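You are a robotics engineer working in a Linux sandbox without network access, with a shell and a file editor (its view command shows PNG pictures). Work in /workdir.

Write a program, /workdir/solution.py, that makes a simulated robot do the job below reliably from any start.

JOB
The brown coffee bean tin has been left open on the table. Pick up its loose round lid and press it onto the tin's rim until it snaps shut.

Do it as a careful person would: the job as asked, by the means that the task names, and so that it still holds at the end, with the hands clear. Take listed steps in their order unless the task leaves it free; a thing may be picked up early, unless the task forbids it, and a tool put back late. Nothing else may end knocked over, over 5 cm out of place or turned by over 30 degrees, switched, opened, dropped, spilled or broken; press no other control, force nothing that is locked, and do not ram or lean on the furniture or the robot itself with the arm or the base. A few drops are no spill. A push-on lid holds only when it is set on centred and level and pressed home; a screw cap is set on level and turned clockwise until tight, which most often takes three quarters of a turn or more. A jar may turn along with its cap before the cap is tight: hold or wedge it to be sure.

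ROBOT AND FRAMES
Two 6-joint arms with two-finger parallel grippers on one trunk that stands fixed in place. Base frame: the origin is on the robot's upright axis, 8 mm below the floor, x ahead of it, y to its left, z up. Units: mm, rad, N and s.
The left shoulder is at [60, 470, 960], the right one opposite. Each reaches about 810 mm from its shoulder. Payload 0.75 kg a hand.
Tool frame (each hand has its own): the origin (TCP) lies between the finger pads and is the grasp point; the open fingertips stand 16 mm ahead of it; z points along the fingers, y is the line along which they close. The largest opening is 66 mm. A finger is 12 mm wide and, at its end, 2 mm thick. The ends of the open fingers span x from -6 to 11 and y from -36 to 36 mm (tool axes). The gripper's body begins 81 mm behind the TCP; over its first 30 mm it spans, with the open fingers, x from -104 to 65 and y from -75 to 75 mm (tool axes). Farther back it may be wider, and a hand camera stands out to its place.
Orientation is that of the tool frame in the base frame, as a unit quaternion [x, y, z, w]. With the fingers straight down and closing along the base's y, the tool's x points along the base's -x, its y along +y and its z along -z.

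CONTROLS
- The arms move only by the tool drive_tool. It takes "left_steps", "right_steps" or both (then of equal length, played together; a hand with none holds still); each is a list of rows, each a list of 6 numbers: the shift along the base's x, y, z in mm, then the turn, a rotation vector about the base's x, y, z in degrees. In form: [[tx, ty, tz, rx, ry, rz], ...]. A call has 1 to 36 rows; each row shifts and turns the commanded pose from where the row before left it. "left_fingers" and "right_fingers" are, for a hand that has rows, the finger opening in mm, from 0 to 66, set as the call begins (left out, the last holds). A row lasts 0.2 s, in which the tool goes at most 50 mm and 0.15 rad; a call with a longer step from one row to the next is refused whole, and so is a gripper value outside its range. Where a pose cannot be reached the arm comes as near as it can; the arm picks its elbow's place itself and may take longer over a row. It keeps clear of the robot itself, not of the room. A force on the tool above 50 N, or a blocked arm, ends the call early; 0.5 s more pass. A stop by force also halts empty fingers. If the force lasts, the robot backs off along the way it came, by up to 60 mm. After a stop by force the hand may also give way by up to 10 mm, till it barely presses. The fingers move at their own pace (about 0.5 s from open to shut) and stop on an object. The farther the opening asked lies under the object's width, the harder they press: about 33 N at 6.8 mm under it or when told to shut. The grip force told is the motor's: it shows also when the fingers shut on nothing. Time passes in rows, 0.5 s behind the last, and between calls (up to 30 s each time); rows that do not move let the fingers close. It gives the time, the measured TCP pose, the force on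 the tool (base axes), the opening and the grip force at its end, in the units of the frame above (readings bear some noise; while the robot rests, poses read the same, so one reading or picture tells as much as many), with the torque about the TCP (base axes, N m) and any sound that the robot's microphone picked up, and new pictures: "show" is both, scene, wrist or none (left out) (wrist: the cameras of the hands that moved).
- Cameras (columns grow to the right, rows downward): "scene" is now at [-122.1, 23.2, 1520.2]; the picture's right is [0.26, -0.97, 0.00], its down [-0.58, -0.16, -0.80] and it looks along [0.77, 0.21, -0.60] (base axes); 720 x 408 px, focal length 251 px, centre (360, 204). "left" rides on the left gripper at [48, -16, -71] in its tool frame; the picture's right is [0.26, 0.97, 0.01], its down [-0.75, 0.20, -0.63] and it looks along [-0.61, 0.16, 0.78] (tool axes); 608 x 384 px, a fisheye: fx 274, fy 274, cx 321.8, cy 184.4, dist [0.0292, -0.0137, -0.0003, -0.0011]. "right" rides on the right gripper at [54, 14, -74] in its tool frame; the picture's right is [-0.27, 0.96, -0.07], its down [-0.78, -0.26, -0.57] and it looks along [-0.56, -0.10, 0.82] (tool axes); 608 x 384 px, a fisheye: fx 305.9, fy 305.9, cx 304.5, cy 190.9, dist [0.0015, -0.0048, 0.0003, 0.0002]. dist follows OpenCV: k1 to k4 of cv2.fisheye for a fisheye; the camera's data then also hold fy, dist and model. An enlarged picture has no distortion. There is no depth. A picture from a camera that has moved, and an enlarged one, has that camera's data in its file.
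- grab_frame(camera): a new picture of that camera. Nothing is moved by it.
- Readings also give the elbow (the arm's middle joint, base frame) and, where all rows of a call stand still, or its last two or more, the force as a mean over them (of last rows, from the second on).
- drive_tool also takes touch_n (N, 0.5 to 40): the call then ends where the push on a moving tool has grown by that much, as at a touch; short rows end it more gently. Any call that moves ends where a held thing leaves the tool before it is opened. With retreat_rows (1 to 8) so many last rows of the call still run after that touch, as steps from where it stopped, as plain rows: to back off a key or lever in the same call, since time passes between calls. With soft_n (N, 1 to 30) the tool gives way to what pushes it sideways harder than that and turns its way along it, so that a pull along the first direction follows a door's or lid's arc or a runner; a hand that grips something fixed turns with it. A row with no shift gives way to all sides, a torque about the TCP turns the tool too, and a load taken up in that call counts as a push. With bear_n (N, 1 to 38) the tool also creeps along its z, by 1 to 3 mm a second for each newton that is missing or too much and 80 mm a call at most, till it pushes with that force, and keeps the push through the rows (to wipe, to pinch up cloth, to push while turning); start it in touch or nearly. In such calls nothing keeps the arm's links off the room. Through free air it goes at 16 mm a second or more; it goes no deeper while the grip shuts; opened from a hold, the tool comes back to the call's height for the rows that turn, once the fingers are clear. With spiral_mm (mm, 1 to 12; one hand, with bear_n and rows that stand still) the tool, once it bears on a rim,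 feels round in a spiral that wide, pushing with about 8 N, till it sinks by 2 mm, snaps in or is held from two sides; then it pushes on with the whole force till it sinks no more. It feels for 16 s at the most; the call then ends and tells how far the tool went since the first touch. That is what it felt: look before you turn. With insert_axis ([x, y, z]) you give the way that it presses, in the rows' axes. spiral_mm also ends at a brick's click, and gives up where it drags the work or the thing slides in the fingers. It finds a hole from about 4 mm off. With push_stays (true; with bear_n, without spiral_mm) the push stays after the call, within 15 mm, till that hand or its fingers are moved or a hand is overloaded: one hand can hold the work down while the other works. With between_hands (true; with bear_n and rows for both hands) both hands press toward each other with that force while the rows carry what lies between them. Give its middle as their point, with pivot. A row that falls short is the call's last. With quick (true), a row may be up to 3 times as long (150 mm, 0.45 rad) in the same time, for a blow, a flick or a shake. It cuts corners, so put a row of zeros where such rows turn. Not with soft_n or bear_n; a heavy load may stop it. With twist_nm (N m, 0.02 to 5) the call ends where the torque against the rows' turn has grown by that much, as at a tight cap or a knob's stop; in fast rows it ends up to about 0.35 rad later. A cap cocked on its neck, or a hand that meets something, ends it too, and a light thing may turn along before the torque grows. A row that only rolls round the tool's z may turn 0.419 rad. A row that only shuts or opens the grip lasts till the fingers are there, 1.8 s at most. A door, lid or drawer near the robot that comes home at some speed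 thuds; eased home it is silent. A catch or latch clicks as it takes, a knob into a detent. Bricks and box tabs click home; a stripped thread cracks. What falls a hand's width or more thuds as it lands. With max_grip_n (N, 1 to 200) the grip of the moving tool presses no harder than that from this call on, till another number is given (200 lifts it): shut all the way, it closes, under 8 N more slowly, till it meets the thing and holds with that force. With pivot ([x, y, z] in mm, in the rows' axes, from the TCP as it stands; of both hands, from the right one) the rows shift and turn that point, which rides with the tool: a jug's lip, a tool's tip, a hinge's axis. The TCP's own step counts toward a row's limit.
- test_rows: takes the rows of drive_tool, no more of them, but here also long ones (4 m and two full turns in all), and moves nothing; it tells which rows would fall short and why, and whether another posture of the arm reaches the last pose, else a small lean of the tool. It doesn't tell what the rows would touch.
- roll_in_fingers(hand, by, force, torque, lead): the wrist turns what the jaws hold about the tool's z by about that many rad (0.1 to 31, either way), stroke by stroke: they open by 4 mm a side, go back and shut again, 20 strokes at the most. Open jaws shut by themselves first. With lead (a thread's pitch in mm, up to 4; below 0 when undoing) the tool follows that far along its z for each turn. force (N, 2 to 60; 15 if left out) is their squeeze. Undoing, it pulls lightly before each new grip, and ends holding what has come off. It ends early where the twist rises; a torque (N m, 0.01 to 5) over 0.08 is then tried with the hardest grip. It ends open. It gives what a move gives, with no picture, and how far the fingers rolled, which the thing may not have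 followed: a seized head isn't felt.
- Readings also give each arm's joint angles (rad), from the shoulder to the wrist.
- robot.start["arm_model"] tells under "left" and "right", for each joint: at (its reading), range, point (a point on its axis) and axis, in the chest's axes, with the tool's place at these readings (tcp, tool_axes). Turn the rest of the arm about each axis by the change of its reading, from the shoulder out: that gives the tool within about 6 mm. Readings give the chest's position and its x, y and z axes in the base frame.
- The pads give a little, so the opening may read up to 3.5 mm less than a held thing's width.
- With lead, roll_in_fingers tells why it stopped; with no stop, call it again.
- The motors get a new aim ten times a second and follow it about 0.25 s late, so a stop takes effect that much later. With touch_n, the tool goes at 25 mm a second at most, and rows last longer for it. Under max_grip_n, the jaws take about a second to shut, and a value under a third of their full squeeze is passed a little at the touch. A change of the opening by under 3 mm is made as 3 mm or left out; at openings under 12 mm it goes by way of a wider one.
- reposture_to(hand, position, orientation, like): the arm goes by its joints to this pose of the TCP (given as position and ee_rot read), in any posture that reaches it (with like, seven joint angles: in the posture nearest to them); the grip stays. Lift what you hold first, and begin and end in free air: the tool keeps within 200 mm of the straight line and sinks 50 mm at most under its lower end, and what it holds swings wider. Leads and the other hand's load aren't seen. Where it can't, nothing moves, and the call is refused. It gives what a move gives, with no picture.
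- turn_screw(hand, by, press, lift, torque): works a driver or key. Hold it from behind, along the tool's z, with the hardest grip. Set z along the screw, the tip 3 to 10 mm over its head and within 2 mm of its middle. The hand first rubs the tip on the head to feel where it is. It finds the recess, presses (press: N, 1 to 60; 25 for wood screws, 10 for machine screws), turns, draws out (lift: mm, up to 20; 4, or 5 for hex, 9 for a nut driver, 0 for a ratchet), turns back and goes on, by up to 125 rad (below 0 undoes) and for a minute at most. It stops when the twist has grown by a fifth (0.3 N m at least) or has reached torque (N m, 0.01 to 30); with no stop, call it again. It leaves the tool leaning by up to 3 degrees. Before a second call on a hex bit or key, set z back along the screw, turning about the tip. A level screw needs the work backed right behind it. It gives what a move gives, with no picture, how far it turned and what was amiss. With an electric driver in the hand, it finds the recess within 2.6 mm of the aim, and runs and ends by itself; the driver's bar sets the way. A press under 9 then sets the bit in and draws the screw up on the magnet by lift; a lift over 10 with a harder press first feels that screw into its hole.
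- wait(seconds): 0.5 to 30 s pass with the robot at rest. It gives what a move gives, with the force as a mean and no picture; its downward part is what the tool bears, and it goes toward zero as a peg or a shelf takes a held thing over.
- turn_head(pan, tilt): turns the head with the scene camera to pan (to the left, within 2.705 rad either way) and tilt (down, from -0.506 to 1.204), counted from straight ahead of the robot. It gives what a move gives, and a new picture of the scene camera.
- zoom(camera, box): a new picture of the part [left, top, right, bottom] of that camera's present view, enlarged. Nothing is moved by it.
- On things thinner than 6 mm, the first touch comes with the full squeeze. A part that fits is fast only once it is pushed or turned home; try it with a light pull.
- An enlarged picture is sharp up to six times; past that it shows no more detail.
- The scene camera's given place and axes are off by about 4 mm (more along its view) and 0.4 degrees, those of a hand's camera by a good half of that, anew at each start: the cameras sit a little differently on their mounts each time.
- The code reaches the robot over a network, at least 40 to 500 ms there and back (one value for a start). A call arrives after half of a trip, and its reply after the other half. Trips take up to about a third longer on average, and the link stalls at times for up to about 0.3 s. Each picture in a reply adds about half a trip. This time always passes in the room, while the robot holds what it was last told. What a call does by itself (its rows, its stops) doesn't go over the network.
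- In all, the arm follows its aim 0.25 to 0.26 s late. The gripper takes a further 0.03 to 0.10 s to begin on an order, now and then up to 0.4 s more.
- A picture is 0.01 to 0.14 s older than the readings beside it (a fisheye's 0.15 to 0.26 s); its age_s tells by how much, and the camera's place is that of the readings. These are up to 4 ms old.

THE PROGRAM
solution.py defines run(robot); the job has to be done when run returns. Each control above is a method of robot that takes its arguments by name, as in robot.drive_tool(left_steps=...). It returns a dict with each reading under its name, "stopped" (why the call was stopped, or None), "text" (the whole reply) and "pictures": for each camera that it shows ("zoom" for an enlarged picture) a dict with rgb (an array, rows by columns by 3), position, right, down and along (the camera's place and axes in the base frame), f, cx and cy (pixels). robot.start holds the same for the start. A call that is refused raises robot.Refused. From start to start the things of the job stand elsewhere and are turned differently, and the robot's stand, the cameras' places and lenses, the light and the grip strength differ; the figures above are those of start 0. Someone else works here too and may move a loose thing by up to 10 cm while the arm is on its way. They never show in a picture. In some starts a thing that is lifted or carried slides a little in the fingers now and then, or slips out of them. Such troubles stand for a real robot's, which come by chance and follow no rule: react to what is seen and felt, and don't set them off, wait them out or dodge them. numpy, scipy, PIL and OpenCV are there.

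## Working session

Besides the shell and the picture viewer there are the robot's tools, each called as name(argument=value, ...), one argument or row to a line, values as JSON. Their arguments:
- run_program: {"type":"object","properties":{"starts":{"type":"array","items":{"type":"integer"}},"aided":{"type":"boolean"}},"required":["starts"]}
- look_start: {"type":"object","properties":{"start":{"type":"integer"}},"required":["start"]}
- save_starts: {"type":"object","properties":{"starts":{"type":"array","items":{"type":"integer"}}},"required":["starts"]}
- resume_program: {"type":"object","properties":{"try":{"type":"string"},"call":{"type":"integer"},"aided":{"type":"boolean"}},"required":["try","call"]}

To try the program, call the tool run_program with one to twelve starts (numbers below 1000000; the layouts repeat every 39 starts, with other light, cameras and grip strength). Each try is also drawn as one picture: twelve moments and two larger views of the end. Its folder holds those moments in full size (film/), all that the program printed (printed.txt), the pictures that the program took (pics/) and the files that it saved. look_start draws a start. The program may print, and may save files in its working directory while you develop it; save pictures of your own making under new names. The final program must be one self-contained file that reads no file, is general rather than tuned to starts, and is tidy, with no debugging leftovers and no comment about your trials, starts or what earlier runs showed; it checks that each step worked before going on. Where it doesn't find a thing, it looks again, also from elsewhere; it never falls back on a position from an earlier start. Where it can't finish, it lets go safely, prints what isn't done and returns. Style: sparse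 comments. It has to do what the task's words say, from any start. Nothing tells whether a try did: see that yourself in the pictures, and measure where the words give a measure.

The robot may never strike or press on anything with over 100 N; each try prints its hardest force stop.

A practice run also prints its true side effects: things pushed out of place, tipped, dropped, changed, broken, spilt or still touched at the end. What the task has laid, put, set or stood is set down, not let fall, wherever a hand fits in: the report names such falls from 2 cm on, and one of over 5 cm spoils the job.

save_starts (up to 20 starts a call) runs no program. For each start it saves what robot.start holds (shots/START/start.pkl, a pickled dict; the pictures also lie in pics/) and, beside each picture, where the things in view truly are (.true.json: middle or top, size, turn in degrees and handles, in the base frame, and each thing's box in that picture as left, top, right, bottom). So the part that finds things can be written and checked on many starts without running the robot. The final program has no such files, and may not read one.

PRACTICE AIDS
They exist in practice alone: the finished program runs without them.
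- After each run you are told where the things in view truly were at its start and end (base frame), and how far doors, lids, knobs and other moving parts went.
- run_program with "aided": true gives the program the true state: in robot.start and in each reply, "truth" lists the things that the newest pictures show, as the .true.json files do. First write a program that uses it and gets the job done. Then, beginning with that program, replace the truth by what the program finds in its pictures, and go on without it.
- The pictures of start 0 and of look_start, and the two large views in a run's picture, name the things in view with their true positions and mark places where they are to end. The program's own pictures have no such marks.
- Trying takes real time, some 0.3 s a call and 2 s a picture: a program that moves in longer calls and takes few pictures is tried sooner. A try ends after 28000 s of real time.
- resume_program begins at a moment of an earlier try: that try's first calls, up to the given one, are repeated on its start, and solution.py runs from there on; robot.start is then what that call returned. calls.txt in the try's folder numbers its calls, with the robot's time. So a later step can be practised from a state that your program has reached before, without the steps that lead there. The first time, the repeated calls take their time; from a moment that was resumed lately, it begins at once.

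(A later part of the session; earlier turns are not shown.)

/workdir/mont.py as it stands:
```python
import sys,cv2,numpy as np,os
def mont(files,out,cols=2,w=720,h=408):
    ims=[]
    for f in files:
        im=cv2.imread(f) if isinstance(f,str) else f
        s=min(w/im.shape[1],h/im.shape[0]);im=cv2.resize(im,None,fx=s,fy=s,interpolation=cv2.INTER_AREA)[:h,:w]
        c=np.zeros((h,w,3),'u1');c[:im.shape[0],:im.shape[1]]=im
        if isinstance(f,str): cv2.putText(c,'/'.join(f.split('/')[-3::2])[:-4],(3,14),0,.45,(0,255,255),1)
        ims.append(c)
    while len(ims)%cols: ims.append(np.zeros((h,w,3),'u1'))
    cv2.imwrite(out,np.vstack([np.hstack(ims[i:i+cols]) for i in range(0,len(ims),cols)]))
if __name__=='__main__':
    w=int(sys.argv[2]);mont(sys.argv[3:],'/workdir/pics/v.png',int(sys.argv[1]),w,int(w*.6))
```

View /workdir/pics/v.png

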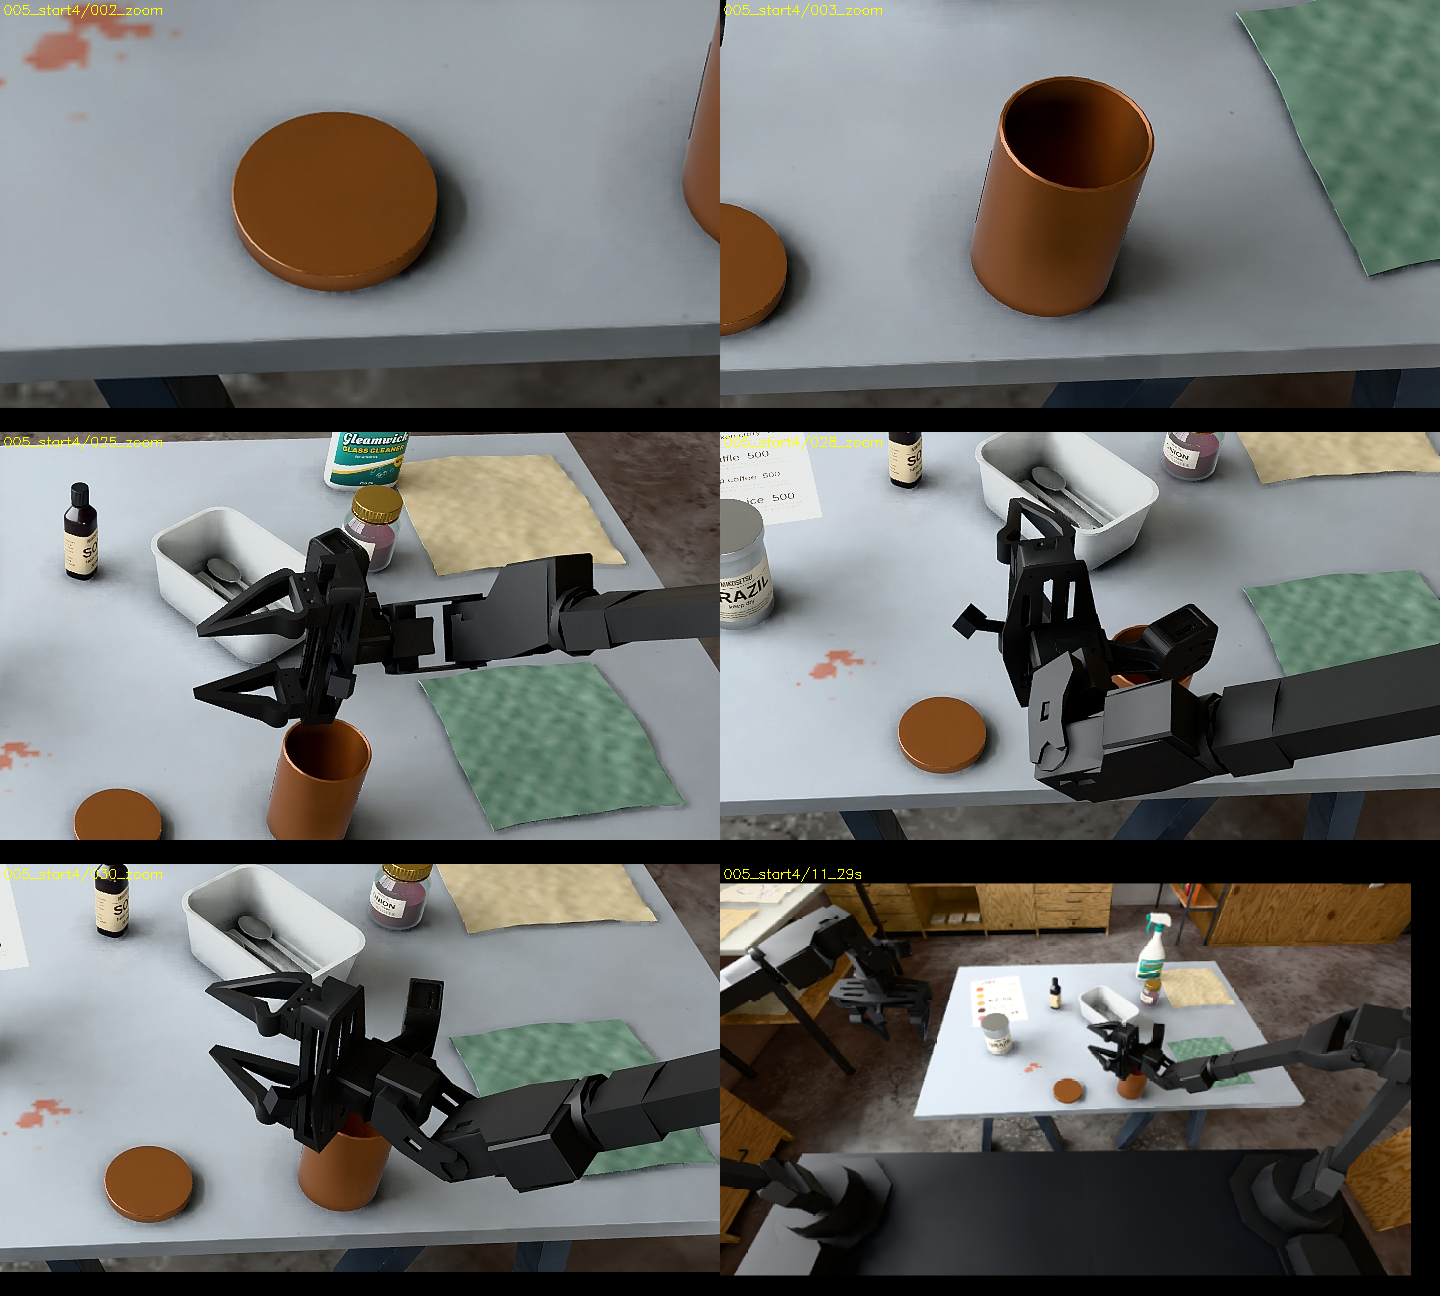

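```bash
mkdir -p /workdir/src && cd /workdir && cat > src/base.py <<'E'
import numpy as np
import cv2
from scipy.optimize import least_squares
from scipy.spatial.transform import Rotation as Rot

UP = np.array([0.0, 0.0, 1.0])
TIP = 16.0


def unit(v):
    v = np.asarray(v, float)
    return v / np.linalg.norm(v, axis=-1, keepdims=True)


def rot(vector):
    return Rot.from_rotvec(vector).as_matrix()


def rotvec(matrix):
    return Rot.from_matrix(matrix).as_rotvec()


def heading(angle):
    return np.array([np.cos(angle), np.sin(angle), 0.0])


def attitude(azimuth, pitch, side):
    """Tool axes with the fingers dipped by pitch, closing in the upright plane; side +1 has y up."""
    z = heading(azimuth) * np.cos(pitch) - UP * np.sin(pitch)
    x = side * heading(azimuth + np.pi / 2)
    return np.column_stack([x, np.cross(z, x), z])


class Arm:
    def __init__(self, rig, name):
        self.rig, self.name = rig, name
        self.sign = 1 if name == "right" else -1
        model = rig.robot.start["arm_model"][name]
        points = np.array(model["point"]) + rig.robot.start["chest position"]
        self.shoulder = points[1]
        self.upper = np.linalg.norm(points[3] - points[1])
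        self.fore = np.linalg.norm(points[5] - points[3])
        self.hand = np.linalg.norm(np.array(model["tcp"]) - model["point"][5])
        out = heading(self.sign * model["at"][0])
        self.crank = np.arctan2((points[3] - points[1]) @ out, points[3][2] - points[1][2]) - model["at"][1]
        self.range = np.array(model["range"])

    def read(self, what):
        return np.array(self.rig.last[f"{self.name}_{what}"], float)

    @property
    def p(self):
        return self.read("position")

    @property
    def R(self):
        return Rot.from_quat(self.read("ee_rot")).as_matrix()

    def postures(self, p, R):
        """Joint angles that reach a pose, with some room to their limits."""
        w = p - self.hand * R[:, 2] - self.shoulder
        d = np.linalg.norm(w)
        if not 150 < d < self.upper + self.fore - 8:
            return []
        az = np.arctan2(w[1], w[0])
        rise = np.arcsin(w[2] / d)
        upper = rise + np.arccos((self.upper ** 2 + d * d - self.fore ** 2) / (2 * self.upper * d))
        fore = rise - np.arccos((self.fore ** 2 + d * d - self.upper ** 2) / (2 * self.fore * d))
        q1 = np.pi / 2 - upper - self.crank
        q3 = np.pi / 2 - fore - q1
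        F = rot(az * UP) @ rot([0, -fore, 0])
        M = F.T @ np.column_stack([R[:, 2], R[:, 1], -R[:, 0]])
        found = []
        for s in (1, -1):
            q4 = np.arctan2(s * M[1, 0], -s * M[2, 0])
            q5 = s * np.arccos(np.clip(M[0, 0], -1, 1))
            q6 = np.arctan2(s * M[0, 1], s * M[0, 2])
            q = np.array([self.sign * az, q1, 0, q3, self.sign * q4, q5, self.sign * q6])
            room = np.minimum(q - self.range[:, 0], self.range[:, 1] - q)
            if np.delete(room, 2).min() > 0.08:
                found.append(q)
        return found

    def drive(self, rows, fingers=None, **options):
        options[f"{self.name}_steps"] = [[float(v) for v in row] for row in rows]
        if fingers is not None:
            options[f"{self.name}_fingers"] = float(fingers)
        return self.rig.call("drive_tool", **options)

    def shift(self, move, turn=(0, 0, 0), step=25.0, rest=1, **options):
        n = int(np.ceil(max(np.linalg.norm(move) / step, np.linalg.norm(turn) / 0.08, 1)))
        n = min(n, 36 - rest)
        row = np.r_[move, np.degrees(turn)] / n
        return self.drive([row] * n + [np.zeros(6)] * rest, **options)

    def go(self, p, R=None, within=None, **options):
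        R = self.R if R is None else R
        reply = self.shift(p - self.p, rotvec(R @ self.R.T), **options)
        for _ in range(3 if within else 0):
            if reply["stopped"] or np.linalg.norm(p - self.p) < within:
                break
            reply = self.shift(0.9 * (p - self.p), 0.7 * rotvec(R @ self.R.T), step=10)
        return reply

    def swing(self, p, R, like):
        return self.rig.call("reposture_to", hand=self.name, position=[float(v) for v in p],
                             orientation=[float(v) for v in Rot.from_matrix(R).as_quat()],
                             like=[float(v) for v in like])


class View:
    """A picture with its camera."""

    def __init__(self, data):
        self.rgb = np.asarray(data["rgb"])
        self.p = np.array(data["position"], float)
        self.R = Rot.from_matrix(np.column_stack([data["right"], data["down"], data["along"]])).as_matrix()
        self.f = float(data["f"])
        self.c = np.array([data["cx"], data["cy"]], float) - 0.5
        self.dist = np.array(data["dist"], float) if data.get("model") == "fisheye" else None

    def _bend(self, theta):
        return theta * (1 + sum(k * theta ** (2 * i + 2) for i, k in enumerate(self.dist)))

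    def project(self, points):
        q = (np.asarray(points, float) - self.p) @ self.R
        if self.dist is None:
            return self.c + self.f * q[..., :2] / np.maximum(q[..., 2:], 1e-3)
        r = np.linalg.norm(q[..., :2], axis=-1, keepdims=True) + 1e-9
        return self.c + self.f * self._bend(np.arctan2(r, q[..., 2:])) * q[..., :2] / r

    def rays(self, pixels):
        q = (np.asarray(pixels, float) - self.c) / self.f
        r = np.linalg.norm(q, axis=-1, keepdims=True) + 1e-9
        theta = np.arctan(r)
        if self.dist is not None:
            theta = r
            for _ in range(6):
                theta = theta + r - self._bend(theta)
        return np.concatenate([q / r * np.sin(theta), np.cos(theta)], -1) @ self.R.T

    def on_level(self, pixels, z):
        d = self.rays(pixels)
        return self.p + d * (z - self.p[2]) / d[..., 2:]


class Rig:
    def __init__(self, robot):
        self.robot = robot
        self.last = dict(robot.start)
        self.left, self.right = Arm(self, "left"), Arm(self, "right")

    def call(self, name, **arguments):
        reply = getattr(self.robot, name)(**arguments)
        self.last.update(reply)
        return reply
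E
cat > src/dbg.py <<'E'

np.set_printoptions(precision=1,suppress=True,linewidth=200)
def tr(r):
    o={}
    for x in r.get('truth',[]):
        if x['name'].startswith('kenya'): o['tin']=x
        if x['name'].startswith('brazil'): o['other']=x
    ls=[x for x in r.get('truth',[]) if x['name']=='lid' and max(x['size'])>80]
    if ls and 'tin' in o:
        lo=[x for x in ls if x['centre'][2]<790]
        o['lid']=lo[0] if lo else min(ls,key=lambda x:np.linalg.norm(np.subtract(x['centre'],o['tin']['centre'])))
    return o
def sh(a,tag=''):
    R=a.R;r=a.rig.last
    extra=[l for l in r['text'].split('\n') if not l.startswith(('left_','right_','chest','head','time','left j','right j'))]
    t=tr(r)
    print(tag,'t',r['time_s'],'p',a.p,'az %.1f pitch %.1f roll %.1f'%(np.degrees(np.arctan2(R[1,2],R[0,2])),-np.degrees(np.arcsin(R[2,2])),np.degrees(np.arcsin(R[2,0]))),'F',a.read('force'),'w',a.read('grip_width'),a.read('grip_force'),extra or '',[(k,t[k]['centre'],t[k]['tilt']) for k in('lid','tin') if k in t])
def zm(rig,P,w=35):
    cam=View(rig.call('grab_frame',camera='scene')['pictures']['scene']) if not hasattr(rig,'cam') else rig.cam
    rig.cam=cam
    u,v=cam.project(P)
    return rig.call('zoom',camera='scene',box=[u-w,v-w,u+w,v+w])
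E
cat > src/exp.py <<'E'
def run(robot):
    rig=Rig(robot);L,R=rig.left,rig.right
    for a in (L,R): print(a.read('joint angles')*100,[q*100 for q in a.postures(a.p,a.R)])
    R.go(np.array([350,-400,1060.]))
    rig.cam=View(rig.call('turn_head',pan=0,tilt=0.88)['pictures']['scene'])
    t=tr(rig.last);lid=np.array(t['lid']['centre'])
    d=lid-L.shoulder;az=np.arctan2(d[1],d[0])
    M=attitude(az,np.radians(70),-1)
    tip=lid+[10,0,6]
    p=tip-TIP*M[:,2]
    L.go(p+[0,0,200],M,fingers=0);sh(L)
    L.go(p+[0,0,30],M,within=2,show='wrist');sh(L)
    zm(rig,lid);rig.call('grab_frame',camera='left')
    for i in range(14):
        L.shift([0,0,-3],rest=2);sh(L)
        if L.read('force')[2]>22:break
    zm(rig,lid);rig.call('grab_frame',camera='left')
    for i in range(4):
        L.shift([-12,0,0],step=4,rest=2);zm(rig,lid);sh(L)
    L.shift([0,0,40],step=8);zm(rig,lid);sh(L)
    L.shift([0,0,-10],step=4);sh(L)
    L.shift([0,0,-50],step=2,touch_n=6);sh(L,'touch');zm(rig,lid)
    L.shift([40,0,0],step=4,bear_n=6);zm(rig,lid);sh(L,'bear')
    L.shift([0,0,40],step=8);zm(rig,lid);sh(L)
E
cat src/base.py src/dbg.py src/exp.py > solution.py
```

```text
(no output)
```

run_program(
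  starts=[0],
  aided=true,
)

```text
start 0: the program ran to its end; ended at 48 s after 40 calls; force stops 0; side effects: the hand isn't clear of kenya tin/cap; picture: runs/006_start0/film.png
truly, at the start (base frame, mm): kenya bean tin middle [528.0, -124.0, 786.0], turned -10.0 degrees; lid middle [517.0, 74.0, 734.0], turned -26.0 degrees; lid middle [656.0, 231.0, 841.0], turned -133.0 degrees; brazil bean tin middle [656.0, 231.0, 786.0], turned -133.0 degrees
truly, at the end (base frame, mm): kenya bean tin middle [528.0, -124.0, 786.0], turned -10.0 degrees; lid middle [492.0, 74.0, 734.0], turned -25.0 degrees; brazil bean tin middle [656.0, 231.0, 786.0], turned -133.0 degrees; lid middle [656.0, 231.0, 841.0], turned -133.0 degrees; cutlery tub middle [939.0, -80.0, 767.0], turned -64.0 degrees
124.0, 786.0], 0)]
 t 26.4 p [523.1  79.4 753. ] az -41.2 pitch 69.8 roll 0.1 F [-14.4  10.7  10.6] w 0.0 25.0  [('lid', [519.0, 73.0, 734.0], 0), ('tin', [528.0, -124.0, 786.0], 0)]
 t 27.7 p [524.3  78.7 752.9] az -41.0 pitch 69.4 roll 0.1 F [-12.6  11.2  12.1] w 0.0 25.1  [('lid', [520.0, 72.0, 734.0], 0), ('tin', [528.0, -124.0, 786.0], 0)]
 t 28.9 p [525.3  77.9 752.8] az -41.2 pitch 69.3 roll 0.1 F [-16.6  12.9  14.2] w 0.0 25.3  [('lid', [521.0, 71.0, 734.0], 0), ('tin', [528.0, -124.0, 786.0], 0)]
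 t 31.0 p [523.3  78.7 752.5] az -40.2 pitch 68.1 roll -0.0 F [ 19.3 -12.7   7.4] w 0.0 25.2 ['5.83 times; it has an f, cx and cy of its own'] [('lid', [519.0, 72.0, 734.0], 0), ('tin', [528.0, -124.0, 786.0], 0)]
 t 32.9 p [513.8  79.8 752.5] az -40.2 pitch 68.1 roll -0.0 F [ 19.5 -11.9   6.8] w 0.0 25.6 ['5.83 times; it has an f, cx and cy of its own'] [('lid', [510.0, 73.0, 734.0], 0), ('tin', [528.0, -124.0, 786.0], 0)]
 t 34.8 p [500.7  79.4 752.5] az -40.4 pitch 68.0 roll -0.0 F [ 18.1 -11.5   7. ] w 0.0 25.4 ['5.83 times; it has an f, cx and cy of its own'] [('lid', [497.0, 72.0, 734.0], 0), ('tin', [528.0, -124.0, 786.0], 0)]
 t 36.6 p [488.9  79.1 752.6] az -40.6 pitch 68.1 roll 0.1 F [ 17.6 -12.2   6.8] w 0.0 25.2 ['5.83 times; it has an f, cx and cy of its own'] [('lid', [485.0, 72.0, 734.0], 0), ('tin', [528.0, -124.0, 786.0], 0)]
 t 38.7 p [473.6  83.9 762. ] az -40.6 pitch 71.5 roll 0.0 F [ 14.7 -12.3  -8.7] w 0.0 25.2 ['5.83 times; it has an f, cx and cy of its own'] [('lid', [471.0, 76.0, 734.0], 0), ('tin', [528.0, -124.0, 786.0], 0)]
 t 40.4 p [474.8  82.5 762.3] az -40.7 pitch 70.9 roll 0.1 F [ 8.5 -6.9 -1.4] w 0.0 25.6  [('lid', [471.0, 76.0, 734.0], 0), ('tin', [528.0, -124.0, 786.0], 0)]
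touch t 42.8 p [477.2  79.9 759.4] az -40.7 pitch 69.7 roll 0.1 F [-3.7  2.  -1.3] w 0.0 25.8 ["stopped in row 9 (left hand): the force on the tool changed by as much as was asked; the commanded pose now lies on the row's line, as far along as the tool got"] [('lid', [471.0, 76.0, 734.0], 0), ('tin', [528.0, -124.0, 786.0], 0)]
bear t 45.9 p [525.   66.4 752.8] az -41.7 pitch 68.2 roll 0.3 F [-18.2  13.4   9.8] w 0.0 25.7 ['5.83 times; it has an f, cx and cy of its own'] [('lid', [496.0, 67.0, 734.0], 0), ('tin', [528.0, -124.0, 786.0], 0)]
 t 48.0 p [521.5  74.  761.1] az -41.1 pitch 70.6 roll 0.2 F [ 18.5 -16.8  -8.6] w 0.0 25.4 ['5.83 times; it has an f, cx and cy of its own'] [('lid', [492.0, 74.0, 734.0], 0), ('tin', [528.0, -124.0, 786.0], 0)]
```

```bash
cd /workdir && head -19 runs/006_start0/printed.txt | sed "s/, ('tin.*//" | cut -c1-260; python3 mont.py 3 520 $(ls runs/006_start0/pics/*.png | grep -v '000_\|scene' | head -9)
```

```text
[ 92.   37.5   0.  109.3   0.  168.9  92. ] [array([ 92. ,  37.7,   0. , 109. ,  -0.1, 168.9,  92. ])]
[ 88.1  16.4   0.  130.9   0.2 168.2  88. ] [array([ 88.1,  16.3,   0. , 130.9,   0.1, 168.1,  88.1])]
 t 7.5 p [518.1  76.8 954.3] az -38.8 pitch 70.3 roll -0.8 F [-20.3  17.1  -5. ] w 0.0 25.6  [('lid', [517.0, 74.0, 734.0], 0)
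 t 10.9 p [522.6  79.  784.6] az -40.8 pitch 69.6 roll -0.0 F [-0.4 -0.2  4.9] w 0.0 25.9  [('lid', [517.0, 74.0, 734.0], 0)
 t 12.5 p [521.3  79.6 777.4] az -41.3 pitch 70.3 roll 0.1 F [-19.4  15.9   2.7] w 0.0 25.6  [('lid', [517.0, 74.0, 734.0], 0)
 t 13.8 p [520.6  80.3 774.5] az -41.3 pitch 70.6 roll 0.1 F [-11.9   8.7   3.8] w 0.0 25.5  [('lid', [517.0, 74.0, 734.0], 0)
 t 15.1 p [520.8  80.3 772. ] az -41.3 pitch 70.6 roll 0.1 F [-11.2   9.7   5.5] w 0.0 25.4  [('lid', [517.0, 74.0, 734.0], 0)
 t 16.3 p [520.5  80.6 769.4] az -41.3 pitch 70.6 roll 0.1 F [-11.2   9.2   5. ] w 0.0 25.4  [('lid', [517.0, 74.0, 734.0], 0)
 t 17.6 p [520.4  80.2 766.6] az -41.3 pitch 70.6 roll 0.1 F [-13.2   9.    4.9] w 0.0 25.4  [('lid', [517.0, 74.0, 734.0], 0)
 t 18.8 p [520.6  80.2 764.1] az -41.3 pitch 70.6 roll 0.1 F [-12.6   9.4   4.9] w 0.0 25.4  [('lid', [517.0, 74.0, 734.0], 0)
 t 20.1 p [520.4  80.5 760.8] az -41.3 pitch 70.6 roll 0.1 F [-13.3  10.5   5. ] w 0.0 25.8  [('lid', [517.0, 74.0, 734.0], 0)
 t 21.3 p [520.8  80.4 758.1] az -41.3 pitch 70.6 roll 0.1 F [-12.    9.2   4.7] w 0.0 25.7  [('lid', [517.0, 74.0, 734.0], 0)
 t 22.6 p [520.4  80.7 755. ] az -41.3 pitch 70.6 roll 0.1 F [-12.8   9.6   5.9] w 0.0 25.7  [('lid', [517.0, 74.0, 734.0], 0)
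 t 23.8 p [521.3  80.5 753.3] az -41.1 pitch 70.4 roll 0.1 F [-7.4  5.2  5.9] w 0.0 25.5  [('lid', [517.0, 74.0, 734.0], 0)
 t 25.1 p [522.4  80.2 753. ] az -41.3 pitch 70.1 roll 0.1 F [-9.   6.7  6.9] w 0.0 26.0  [('lid', [518.0, 74.0, 734.0], 0)
 t 26.4 p [523.1  79.4 753. ] az -41.2 pitch 69.8 roll 0.1 F [-14.4  10.7  10.6] w 0.0 25.0  [('lid', [519.0, 73.0, 734.0], 0)
 t 27.7 p [524.3  78.7 752.9] az -41.0 pitch 69.4 roll 0.1 F [-12.6  11.2  12.1] w 0.0 25.1  [('lid', [520.0, 72.0, 734.0], 0)
 t 28.9 p [525.3  77.9 752.8] az -41.2 pitch 69.3 roll 0.1 F [-16.6  12.9  14.2] w 0.0 25.3  [('lid', [521.0, 71.0, 734.0], 0)
 t 31.0 p [523.3  78.7 752.5] az -40.2 pitch 68.1 roll -0.0 F [ 19.3 -12.7   7.4] w 0.0 25.2 ['5.83 times; it has an f, cx and cy of its own'] [('lid', [519.0, 72.0, 734.0], 0)
```

View /workdir/pics/v.png

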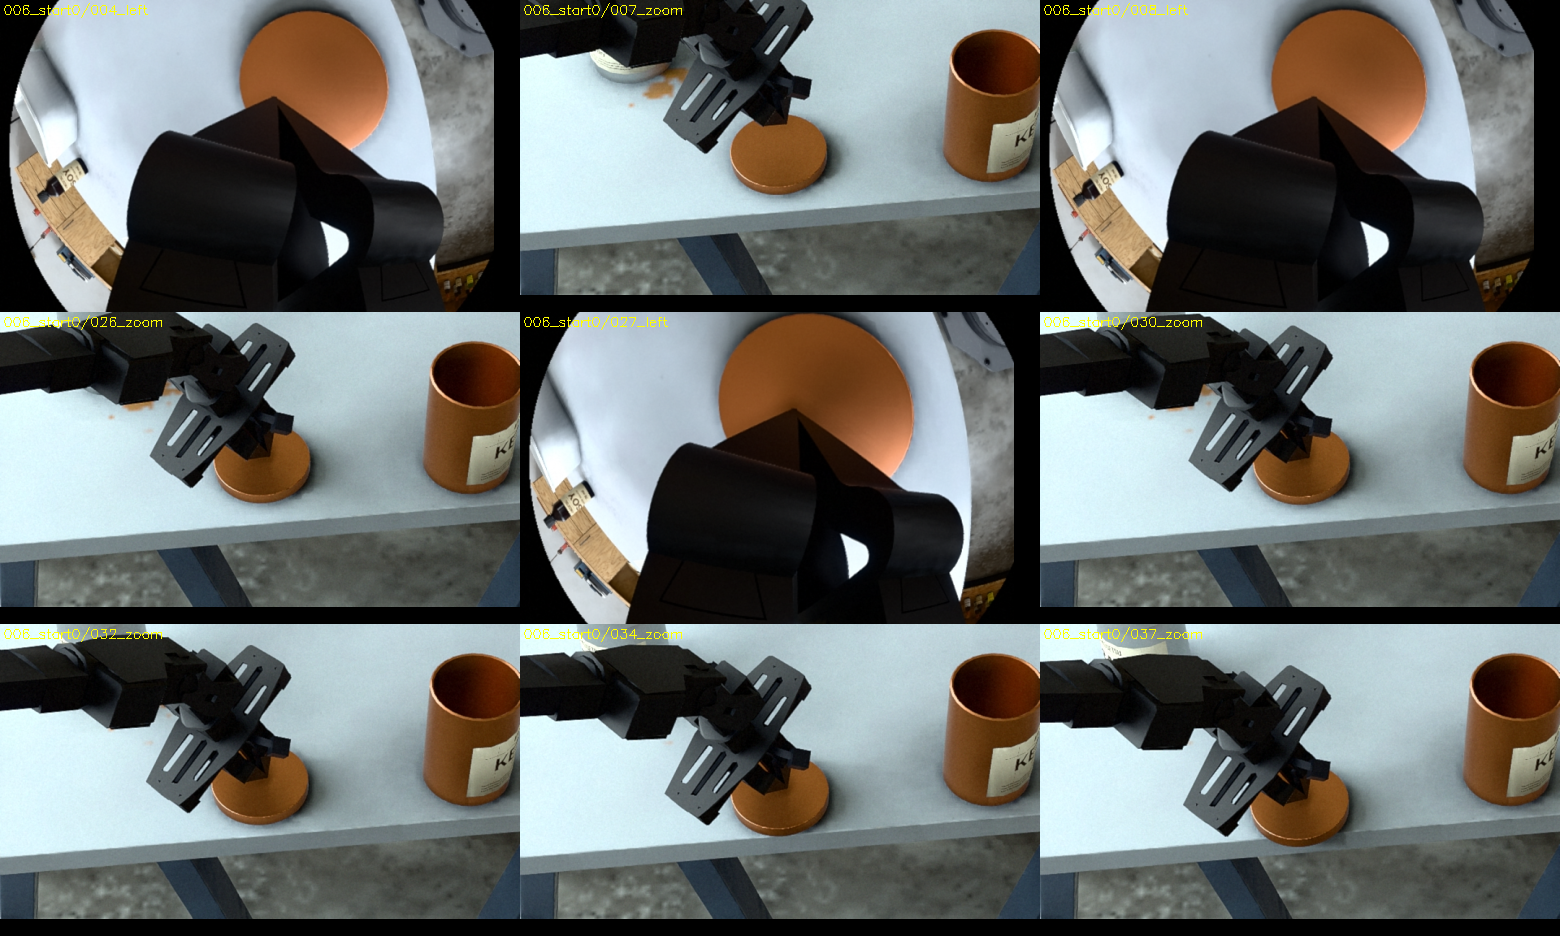

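```bash
cd /workdir && cat > ld.py <<'E'
import json,cv2,numpy as np,sys
sys.path.insert(0,'/workdir/src')
np.set_printoptions(precision=2,suppress=True,linewidth=200)
def data(f):
    d=json.load(open(f[:-4]+'.json'));d['rgb']=np.ascontiguousarray(cv2.imread(f)[...,::-1]);return d
E
python3 -c "
from ld import *
from base import *
v=View(data('runs/006_start0/pics/007_zoom.png'))
g=v.rgb.mean(2)
for u in(100,360,600):
    c=g[255:,u] if u!=360 else g[285:,u];k=np.argmin(np.diff(c))+(255 if u!=360 else 285)+.5;print(k,v.on_level([u,k],728))
"
python3 - <<'E'
s=open('/workdir/src/base.py').read()
s=s.replace('''        self.range = np.array(model["range"])
''','''        self.range = np.array(model["range"])
        self.aim, self.aim_R = self.p, self.R
''')
s=s.replace('''        return self.rig.call("drive_tool", **options)
''','''        reply = self.rig.call("drive_tool", **options)
        for row in rows:
            self.aim, self.aim_R = self.aim + row[:3], rot(np.radians(row[3:])) @ self.aim_R
        return reply
''')
s=s.replace('''reply = self.shift(p - self.p, rotvec(R @ self.R.T), **options)''','''reply = self.shift(p - self.aim, rotvec(R @ self.aim_R.T), **options)''')
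s=s.replace('''        R = self.R if R is None else R
''','''        R = self.aim_R if R is None else R
''')
s=s.replace('''    def swing(self, p, R, like):
''','''    def swing(self, p, R, like):
        self.aim, self.aim_R = np.array(p, float), R
''')
open('/workdir/src/base.py','w').write(s)
s=open('/workdir/src/dbg.py').read()
s=s.replace("'p',a.p,","'p',a.p,'lag',a.aim-a.p,").replace("'right j'))]","'right j')) and 'of its own' not in l]")
open('/workdir/src/dbg.py','w').write(s)
E
cat > src/exp.py <<'E'
def run(robot):
    rig=Rig(robot);L,R=rig.left,rig.right
    R.go(np.array([350,-400,1060.]))
    rig.cam=View(rig.call('turn_head',pan=0,tilt=0.88)['pictures']['scene'])
    t=tr(rig.last);lid=np.array(t['lid']['centre'])
    d=lid-L.shoulder;az=np.arctan2(d[1],d[0])
    M=attitude(az,np.radians(70),-1)
    tip=lid+[15,0,6]
    p=tip-TIP*M[:,2]
    L.go(p+[0,0,200],M,fingers=0);sh(L)
    L.go(p+[0,0,10],M,within=2);sh(L)
    for i in range(7):
        L.shift([0,0,-3],rest=1);sh(L)
    for i in range(3):
        L.shift([-19,0,0],step=4,rest=1);sh(L)
    p0=L.p
    for i in range(6):
        e=p0-L.p;e[2]=4
        L.shift(e);zm(rig,lid);sh(L)
    L.shift([0,0,150]);L.go(np.array([350,400,1000.]))
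    zm(rig,lid);lid=np.array(tr(rig.last)['lid']['centre'])
    az=np.radians(40);M=attitude(az,np.radians(15),1)
    p=lid-heading(np.radians(20))*(45.5-10)-heading(az)*TIP
    q=R.postures(p-40*heading(az)+[0,0,250],M);print(np.array(q)*100,np.array(R.postures(p,M))*100)
    R.swing(p-40*heading(az)+[0,0,250],M,q[-1]);sh(R)
    R.go(p-40*heading(az)+[0,0,80],M);sh(R)
    R.go(p-40*heading(az),M,within=1.5);sh(R)
    zm(rig,lid);rig.call('grab_frame',camera='right')
    R.go(p,M,within=1.5,step=8);sh(R)
    zm(rig,lid);rig.call('grab_frame',camera='right')
    R.drive([np.zeros(6)]*3,fingers=30);zm(rig,lid);sh(R);rig.call('grab_frame',camera='right')
    R.drive([np.zeros(6)]*5,fingers=0);zm(rig,lid);sh(R);rig.call('grab_frame',camera='right')
    R.shift([0,0,50],step=8);zm(rig,lid);sh(R);rig.call('grab_frame',camera='right')
E
cat src/base.py src/dbg.py src/exp.py > solution.py
```

```text
314.5 [430.   240.52 728.  ]
293.5 [447.17  72.4  728.  ]
296.5 [444.88 -85.18 728.  ]
```

run_program(
  starts=[0],
  aided=true,
)

```text
start 0: the program ran to its end; ended at 62 s after 54 calls; force stops 0; side effects: kenya tin/cap is still touched; picture: runs/007_start0/film.png
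truly, at the start (base frame, mm): kenya bean tin middle [528.0, -124.0, 786.0], turned -10.0 degrees; lid middle [517.0, 74.0, 734.0], turned -26.0 degrees; lid middle [656.0, 231.0, 841.0], turned -133.0 degrees; brazil bean tin middle [656.0, 231.0, 786.0], turned -133.0 degrees
truly, at the end (base frame, mm): kenya bean tin middle [528.0, -124.0, 786.0], turned -10.0 degrees; lid middle [471.0, 77.0, 759.0], turned -23.0 degrees; brazil bean tin middle [656.0, 231.0, 786.0], turned -133.0 degrees; lid middle [656.0, 231.0, 841.0], turned -133.0 degrees
 5.2] w 0.0 25.7  [('lid', [471.0, 71.0, 734.0], 0), ('tin', [528.0, -124.0, 786.0], 0)]
 t 27.4 p [479.   78.  753.1] lag [ 0.4 -2.5 -1.1] az -40.3 pitch 69.3 roll -0.1 F [ 2.9 -2.3  1.5] w 0.0 25.3  [('lid', [469.0, 72.0, 734.0], 0), ('tin', [528.0, -124.0, 786.0], 0)]
 t 28.6 p [477.6  79.4 753.1] lag [ 6.4 -3.8  2.9] az -40.9 pitch 70.1 roll -0.1 F [-12.6  10.8   1.6] w 0.0 25.3  [('lid', [467.0, 74.0, 734.0], 0), ('tin', [528.0, -124.0, 786.0], 0)]
 t 29.9 p [483.2  78.7 759.3] lag [ 6.8 -4.4  0.7] az -40.4 pitch 70.2 roll -0.2 F [-15.   14.    2.4] w 0.0 25.4  [('lid', [467.0, 74.0, 734.0], 0), ('tin', [528.0, -124.0, 786.0], 0)]
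 t 31.1 p [483.9  78.1 760.9] lag [ 6.5 -4.4  3.1] az -40.5 pitch 70.2 roll -0.2 F [-14.1  11.8   2.6] w 0.0 25.5  [('lid', [467.0, 74.0, 734.0], 0), ('tin', [528.0, -124.0, 786.0], 0)]
 t 32.4 p [483.5  79.  760.5] lag [ 6.6 -5.3  7.5] az -40.3 pitch 70.5 roll -0.2 F [-7.   5.1  0.3] w 0.0 25.2  [('lid', [467.0, 74.0, 734.0], 0), ('tin', [528.0, -124.0, 786.0], 0)]
[[ 111.3   40.2    0.   180.  -224.7   52.3 -228.1]
 [ 111.3   40.2    0.   180.    89.5  -52.3   86.1]] [[ 107.8  110.5    0.   148.7 -262.5   81.1 -184.1]
 [ 107.8  110.5    0.   148.7   51.6  -81.1  130.1]]
 t 41.9 p [391.2  26.1 981. ] lag [-0.5 -0.2  3. ] az 40.3 pitch 15.6 roll -0.2 F [3.4 2.3 6.4] w 66.0 0.0  [('lid', [467.0, 74.0, 734.0], 0), ('tin', [528.0, -124.0, 786.0], 0)]
 t 44.2 p [388.   22.1 806.3] lag [2.7 3.8 7.7] az 39.8 pitch 16.5 roll -0.4 F [ -5.4 -11.    9.9] w 66.0 0.1  [('lid', [467.0, 74.0, 734.0], 0), ('tin', [528.0, -124.0, 786.0], 0)]
 t 49.0 p [391.2  26.4 734.8] lag [3.1 3.5 9.6] az 40.0 pitch 14.6 roll -0.1 F [-1.2 -2.8  5.5] w 66.0 0.1  [('lid', [467.0, 74.0, 734.0], 0), ('tin', [528.0, -124.0, 786.0], 0)]
 t 54.5 p [421.7  50.9 730.7] lag [ 4.1  7.4 18.2] az 39.9 pitch 15.4 roll -0.1 F [ -6.2 -10.3   4.9] w 66.0 0.0  [('lid', [467.0, 74.0, 734.0], 0), ('tin', [528.0, -124.0, 786.0], 0)]
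 t 56.6 p [421.7  50.9 730.7] lag [ 4.1  7.4 18.2] az 39.9 pitch 15.4 roll -0.1 F [-5.  -7.7  3.1] w 29.9 0.0  [('lid', [466.0, 73.0, 736.0], 9), ('tin', [528.0, -124.0, 786.0], 0)]
 t 58.9 p [420.8  51.4 731. ] lag [ 5.   6.9 17.9] az 40.0 pitch 15.3 roll -0.3 F [-5.3 -8.4  5. ] w 14.3 33.0  [('lid', [463.0, 74.0, 740.0], 24), ('tin', [528.0, -124.0, 786.0], 0)]
 t 61.6 p [421.8  51.7 767.4] lag [ 4.   6.6 31.5] az 39.9 pitch 16.2 roll -0.4 F [  7.8  13.4 -15.1] w 10.9 32.8  [('lid', [471.0, 77.0, 759.0], 8), ('tin', [528.0, -124.0, 786.0], 0)]
```

```bash
cd /workdir && r=$(ls -d runs/* | tail -1); head -20 $r/printed.txt | sed "s/, ('tin.*//" | cut -c1-200; python3 mont.py 4 480 $(ls $r/pics/*.png | tail -10)
```

```text
 t 7.5 p [522.8  78.7 953.7] lag [ 5.1 -1.1  1.3] az -39.2 pitch 70.7 roll -0.6 F [-17.5  14.7  -3. ] w 0.0 25.6  [('lid', [517.0, 74.0, 734.0], 0)
 t 12.1 p [527.5  77.9 763.7] lag [ 6.7 -3.2  1.3] az -40.7 pitch 70.2 roll -0.1 F [-18.8  14.    4.6] w 0.0 25.5  [('lid', [517.0, 74.0, 734.0], 0)
 t 13.1 p [527.2  78.3 761.1] lag [ 7.  -3.6  0.9] az -40.5 pitch 70.3 roll -0.1 F [-9.2  6.8  4.6] w 0.0 25.0  [('lid', [517.0, 74.0, 734.0], 0)
 t 14.2 p [527.3  78.1 759.3] lag [ 6.9 -3.4 -0.3] az -40.5 pitch 70.3 roll -0.1 F [-14.    9.7   5.7] w 0.0 25.8  [('lid', [517.0, 74.0, 734.0], 0)
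 t 15.2 p [527.3  78.6 755.2] lag [ 6.9 -3.9  0.8] az -40.7 pitch 70.5 roll -0.1 F [-18.4  14.7   5.5] w 0.0 25.8  [('lid', [517.0, 74.0, 734.0], 0)
 t 16.3 p [527.8  78.7 753.2] lag [ 6.4 -4.  -0.2] az -40.7 pitch 70.5 roll -0.1 F [-17.9  14.1   6.2] w 0.0 25.7  [('lid', [517.0, 74.0, 734.0], 0)
 t 17.3 p [528.6  78.  753.2] lag [ 5.6 -3.3 -3.2] az -40.5 pitch 70.1 roll -0.1 F [-12.8   9.4   6.4] w 0.0 25.4  [('lid', [518.0, 73.0, 734.0], 0)
 t 18.4 p [529.2  77.3 753. ] lag [ 5.  -2.6 -6. ] az -40.6 pitch 69.7 roll -0.1 F [-16.1  12.5   9.9] w 0.0 25.6  [('lid', [519.0, 73.0, 734.0], 0)
 t 19.5 p [530.2  76.6 752.7] lag [ 4.  -1.9 -8.7] az -40.6 pitch 69.4 roll -0.1 F [-10.4   8.8   9.7] w 0.0 25.6  [('lid', [520.0, 72.0, 734.0], 0)
 t 21.3 p [520.9  78.7 752.8] lag [-5.7 -4.  -8.8] az -39.9 pitch 68.5 roll -0.2 F [ 18.6 -12.2   5.2] w 0.0 25.6  [('lid', [511.0, 73.0, 734.0], 0)
 t 23.2 p [502.7  78.5 752.7] lag [-6.5 -3.8 -8.7] az -39.8 pitch 68.5 roll -0.2 F [ 17.4 -12.1   5.2] w 0.0 25.4  [('lid', [492.0, 73.0, 734.0], 0)
 t 25.0 p [483.6  78.1 752.8] lag [-6.4 -3.4 -8.8] az -39.9 pitch 68.4 roll -0.2 F [ 16.2 -11.5   5. ] w 0.0 25.0  [('lid', [473.0, 72.0, 734.0], 0)
 t 26.1 p [481.4  77.3 752.7] lag [-4.2 -2.6 -4.7] az -40.1 pitch 68.6 roll -0.2 F [10.2 -6.8  5.2] w 0.0 25.7  [('lid', [471.0, 71.0, 734.0], 0)
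 t 27.4 p [479.   78.  753.1] lag [ 0.4 -2.5 -1.1] az -40.3 pitch 69.3 roll -0.1 F [ 2.9 -2.3  1.5] w 0.0 25.3  [('lid', [469.0, 72.0, 734.0], 0)
 t 28.6 p [477.6  79.4 753.1] lag [ 6.4 -3.8  2.9] az -40.9 pitch 70.1 roll -0.1 F [-12.6  10.8   1.6] w 0.0 25.3  [('lid', [467.0, 74.0, 734.0], 0)
 t 29.9 p [483.2  78.7 759.3] lag [ 6.8 -4.4  0.7] az -40.4 pitch 70.2 roll -0.2 F [-15.   14.    2.4] w 0.0 25.4  [('lid', [467.0, 74.0, 734.0], 0)
 t 31.1 p [483.9  78.1 760.9] lag [ 6.5 -4.4  3.1] az -40.5 pitch 70.2 roll -0.2 F [-14.1  11.8   2.6] w 0.0 25.5  [('lid', [467.0, 74.0, 734.0], 0)
 t 32.4 p [483.5  79.  760.5] lag [ 6.6 -5.3  7.5] az -40.3 pitch 70.5 roll -0.2 F [-7.   5.1  0.3] w 0.0 25.2  [('lid', [467.0, 74.0, 734.0], 0)
[[ 111.3   40.2    0.   180.  -224.7   52.3 -228.1]
 [ 111.3   40.2    0.   180.    89.5  -52.3   86.1]] [[ 107.8  110.5    0.   148.7 -262.5   81.1 -184.1]
```

View /workdir/pics/v.png

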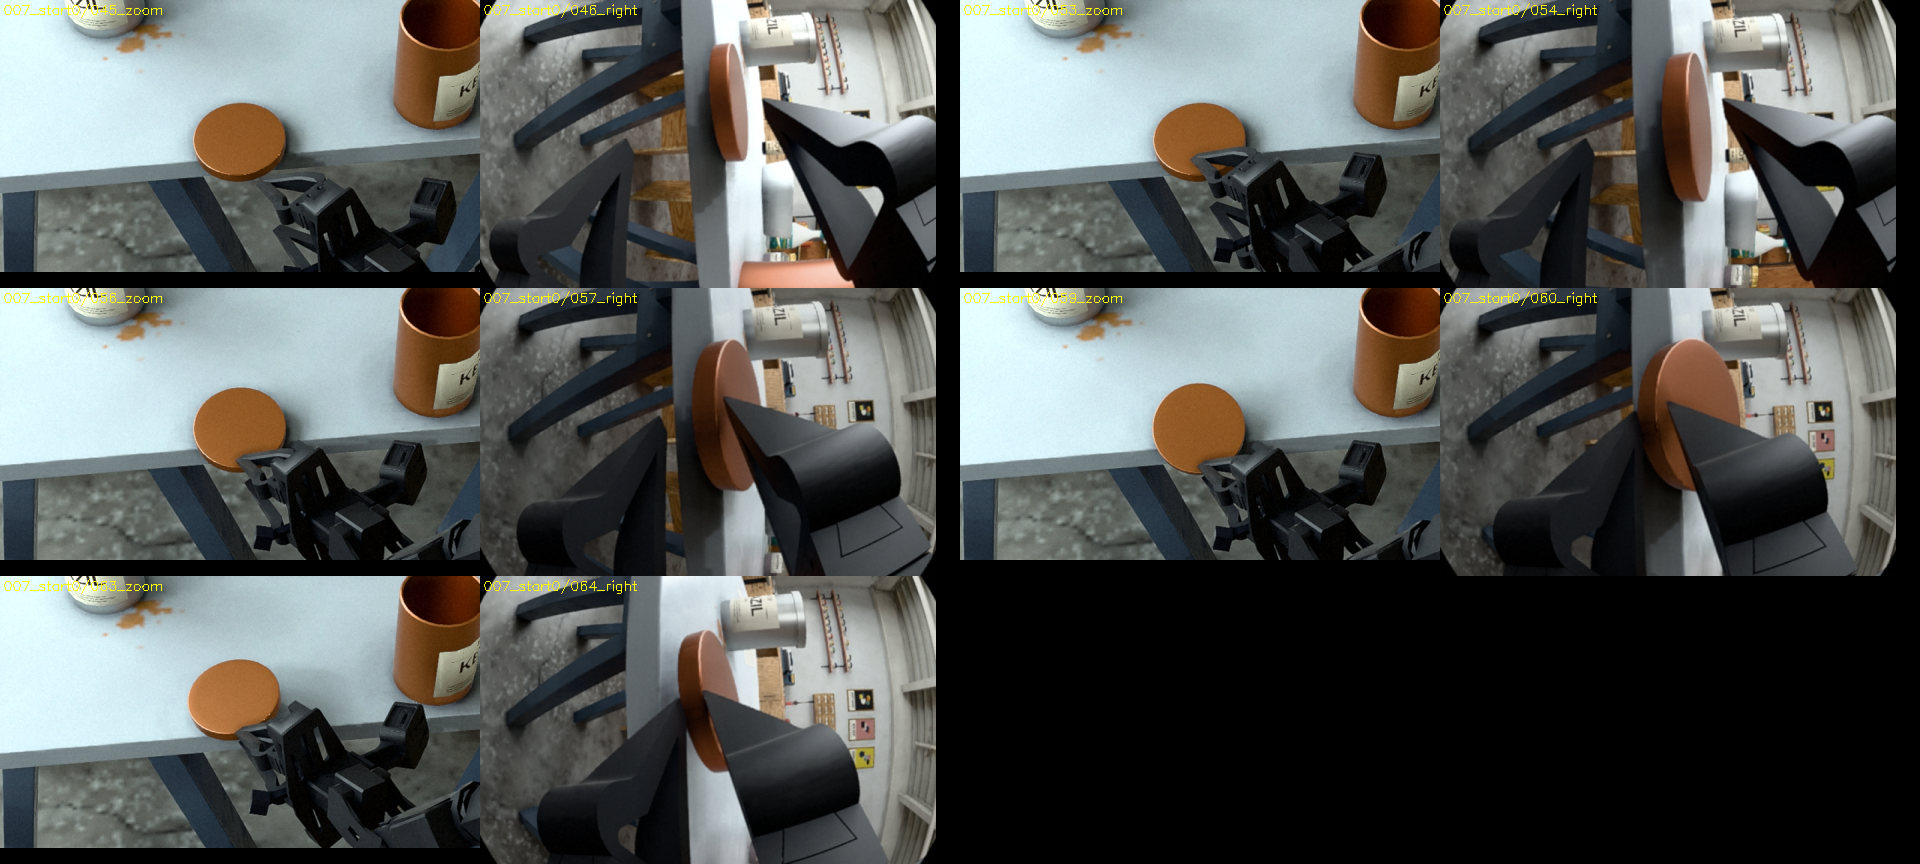

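```bash
cd /workdir && tail -3 runs/007_start0/calls.txt | cut -c1-150; cat > src/exp.py <<'E'
def run(robot):
    rig=Rig(robot);L,R=rig.left,rig.right
    R.aim=R.p+[4,6.6,31.5]
    R.shift([0,0,200]);sh(R)
    z=R.R[:,2]
    R.shift([0,0,0],z*-2.6);zm(rig,R.p+40*z,28);sh(R);rig.call('grab_frame',camera='right')
    R.shift([0,0,0],z*2.6);zm(rig,R.p+40*z,28);sh(R)
    tin=np.array([528,-124,844.])
    def lid():
        zm(rig,R.p+40*z,30)
        return np.array(min([x['centre'] for x in rig.last['truth'] if x['name']=='lid'],key=lambda c:np.linalg.norm(c-R.p)))
    h=heading(np.radians(25))
    for dz in (80,50,40,30,22,16,12):
        R.shift(tin+3*h+[0,0,dz]-lid(),step=12 if dz>70 else 4);l=lid();sh(R,dz)
    rig.call('grab_frame',camera='right')
    for i in range(4):
        R.shift([0,0,-3]);lid();sh(R)
    rig.call('grab_frame',camera='right')
    R.drive([np.zeros(6)]*4,fingers=18);lid();sh(R);rig.call('grab_frame',camera='right')
    for i in range(4):
        R.shift(-h*8,step=2);lid();sh(R)
    rig.call('grab_frame',camera='right')
E
cat src/base.py src/dbg.py src/exp.py > solution.py
```

```text
52 61.6 s drive_tool
53 61.7 s zoom
54 61.9 s grab_frame
```

resume_program(
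  try="007_start0",
  call=54,
  aided=true,
)

```text
start 0: the program ran to its end; ended at 113 s after 50 calls; force stops 0; side effects: none; picture: runs/008_start0/film.png
truly, at the start (base frame, mm): kenya bean tin middle [528.0, -124.0, 786.0], turned -10.0 degrees; lid middle [517.0, 74.0, 734.0], turned -26.0 degrees; lid middle [656.0, 231.0, 841.0], turned -133.0 degrees; brazil bean tin middle [656.0, 231.0, 786.0], turned -133.0 degrees
truly, at the end (base frame, mm): kenya bean tin middle [528.0, -124.0, 786.0], turned -10.0 degrees; lid middle [531.0, -121.0, 846.0], turned -23.0 degrees; table wiping cloth middle [674.0, -411.0, 728.0], its own corners [[540.0, -326.0, 729.0], [587.0, -539.0, 729.0], [802.0, -493.0, 729.0], [755.0, -280.0, 729.0]], 100% lying open; lid middle [656.0, 231.0, 841.0], turned -133.0 degrees; brazil bean tin middle [656.0, 231.0, 786.0], turned -133.0 degrees
0  [('lid', [531.0, -123.0, 885.0], 12), ('tin', [528.0, -124.0, 786.0], 0)]
30 t 92.6 p [ 479.8 -150.3  886.2] lag [ 0.8 -0.4  3.6] az 40.1 pitch 14.4 roll 0.7 F [0.4 0.6 6.8] w 10.5 33.2  [('lid', [530.0, -124.0, 872.0], 13), ('tin', [528.0, -124.0, 786.0], 0)]
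22 t 94.3 p [ 479.3 -151.1  878.1] lag [2.  1.6 5.7] az 40.1 pitch 14.8 roll 0.7 F [-4.5 -4.1  7.9] w 10.5 33.5  [('lid', [529.0, -124.0, 862.0], 15), ('tin', [528.0, -124.0, 786.0], 0)]
16 t 95.8 p [ 480.  -150.   876.5] lag [3.  1.8 5.3] az 40.0 pitch 14.6 roll 0.7 F [-9.9 -7.7  9.8] w 10.5 32.8  [('lid', [530.0, -123.0, 861.0], 15), ('tin', [529.0, -123.0, 786.0], 1)]
12 t 97.6 p [ 479.9 -150.   870.6] lag [3.8 2.1 7.2] az 40.1 pitch 15.0 roll 0.8 F [-9.2 -7.5  8.5] w 10.5 33.3  [('lid', [530.0, -122.0, 855.0], 13), ('tin', [528.0, -124.0, 786.0], 0)]
 t 99.1 p [ 479.7 -150.   867.4] lag [4.  2.1 7.4] az 40.0 pitch 15.1 roll 0.8 F [-9.5 -7.5  8.1] w 10.5 32.8  [('lid', [530.0, -122.0, 852.0], 14), ('tin', [528.0, -124.0, 786.0], 0)]
 t 100.3 p [ 480.7 -149.2  865. ] lag [3.  1.3 6.8] az 40.1 pitch 14.9 roll 0.8 F [-8.2 -4.8  7.9] w 10.5 32.9  [('lid', [531.0, -121.0, 850.0], 13), ('tin', [528.0, -124.0, 786.0], 0)]
 t 101.6 p [ 480.5 -149.3  862.2] lag [3.2 1.4 6.6] az 40.1 pitch 14.9 roll 0.8 F [-8.9 -6.5  9.3] w 10.5 33.0  [('lid', [531.0, -121.0, 848.0], 12), ('tin', [528.0, -124.0, 786.0], 0)]
 t 102.9 p [ 480.7 -148.8  861.5] lag [3.  0.9 4.3] az 40.1 pitch 14.5 roll 0.8 F [-9.8 -6.4  9.7] w 10.5 32.8  [('lid', [531.0, -120.0, 848.0], 11), ('tin', [528.0, -124.0, 786.0], 0)]
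 t 105.0 p [ 480.6 -149.   860.3] lag [3.1 1.1 5.5] az 40.1 pitch 14.6 roll 0.8 F [-6.  -2.   8.5] w 18.4 0.1  [('lid', [531.0, -121.0, 846.0], 9), ('tin', [528.0, -124.0, 786.0], 0)]
 t 107.2 p [ 476.7 -151.5  858.7] lag [-0.2  0.2  7.1] az 40.1 pitch 14.3 roll 0.7 F [6.6 3.1 2. ] w 18.4 0.1  [('lid', [531.0, -121.0, 846.0], 9), ('tin', [528.0, -124.0, 786.0], 0)]
 t 109.0 p [ 469.3 -155.7  852.9] lag [-0.1  1.  12.9] az 40.0 pitch 15.1 roll 0.8 F [ 8.6  5.4 -2.9] w 18.4 0.0  [('lid', [531.0, -121.0, 846.0], 9), ('tin', [528.0, -124.0, 786.0], 0)]
 t 110.9 p [ 461.4 -158.9  848.3] lag [ 0.6  0.8 17.5] az 40.1 pitch 15.6 roll 0.8 F [10.2  6.5 -8.7] w 18.4 0.0  [('lid', [531.0, -121.0, 846.0], 9), ('tin', [528.0, -124.0, 786.0], 0)]
 t 112.8 p [ 452.9 -162.6  845.4] lag [ 1.8  1.2 20.4] az 40.1 pitch 15.9 roll 0.8 F [ 10.9   6.4 -12.3] w 18.4 0.1  [('lid', [531.0, -121.0, 846.0], 9), ('tin', [528.0, -124.0, 786.0], 0)]
```

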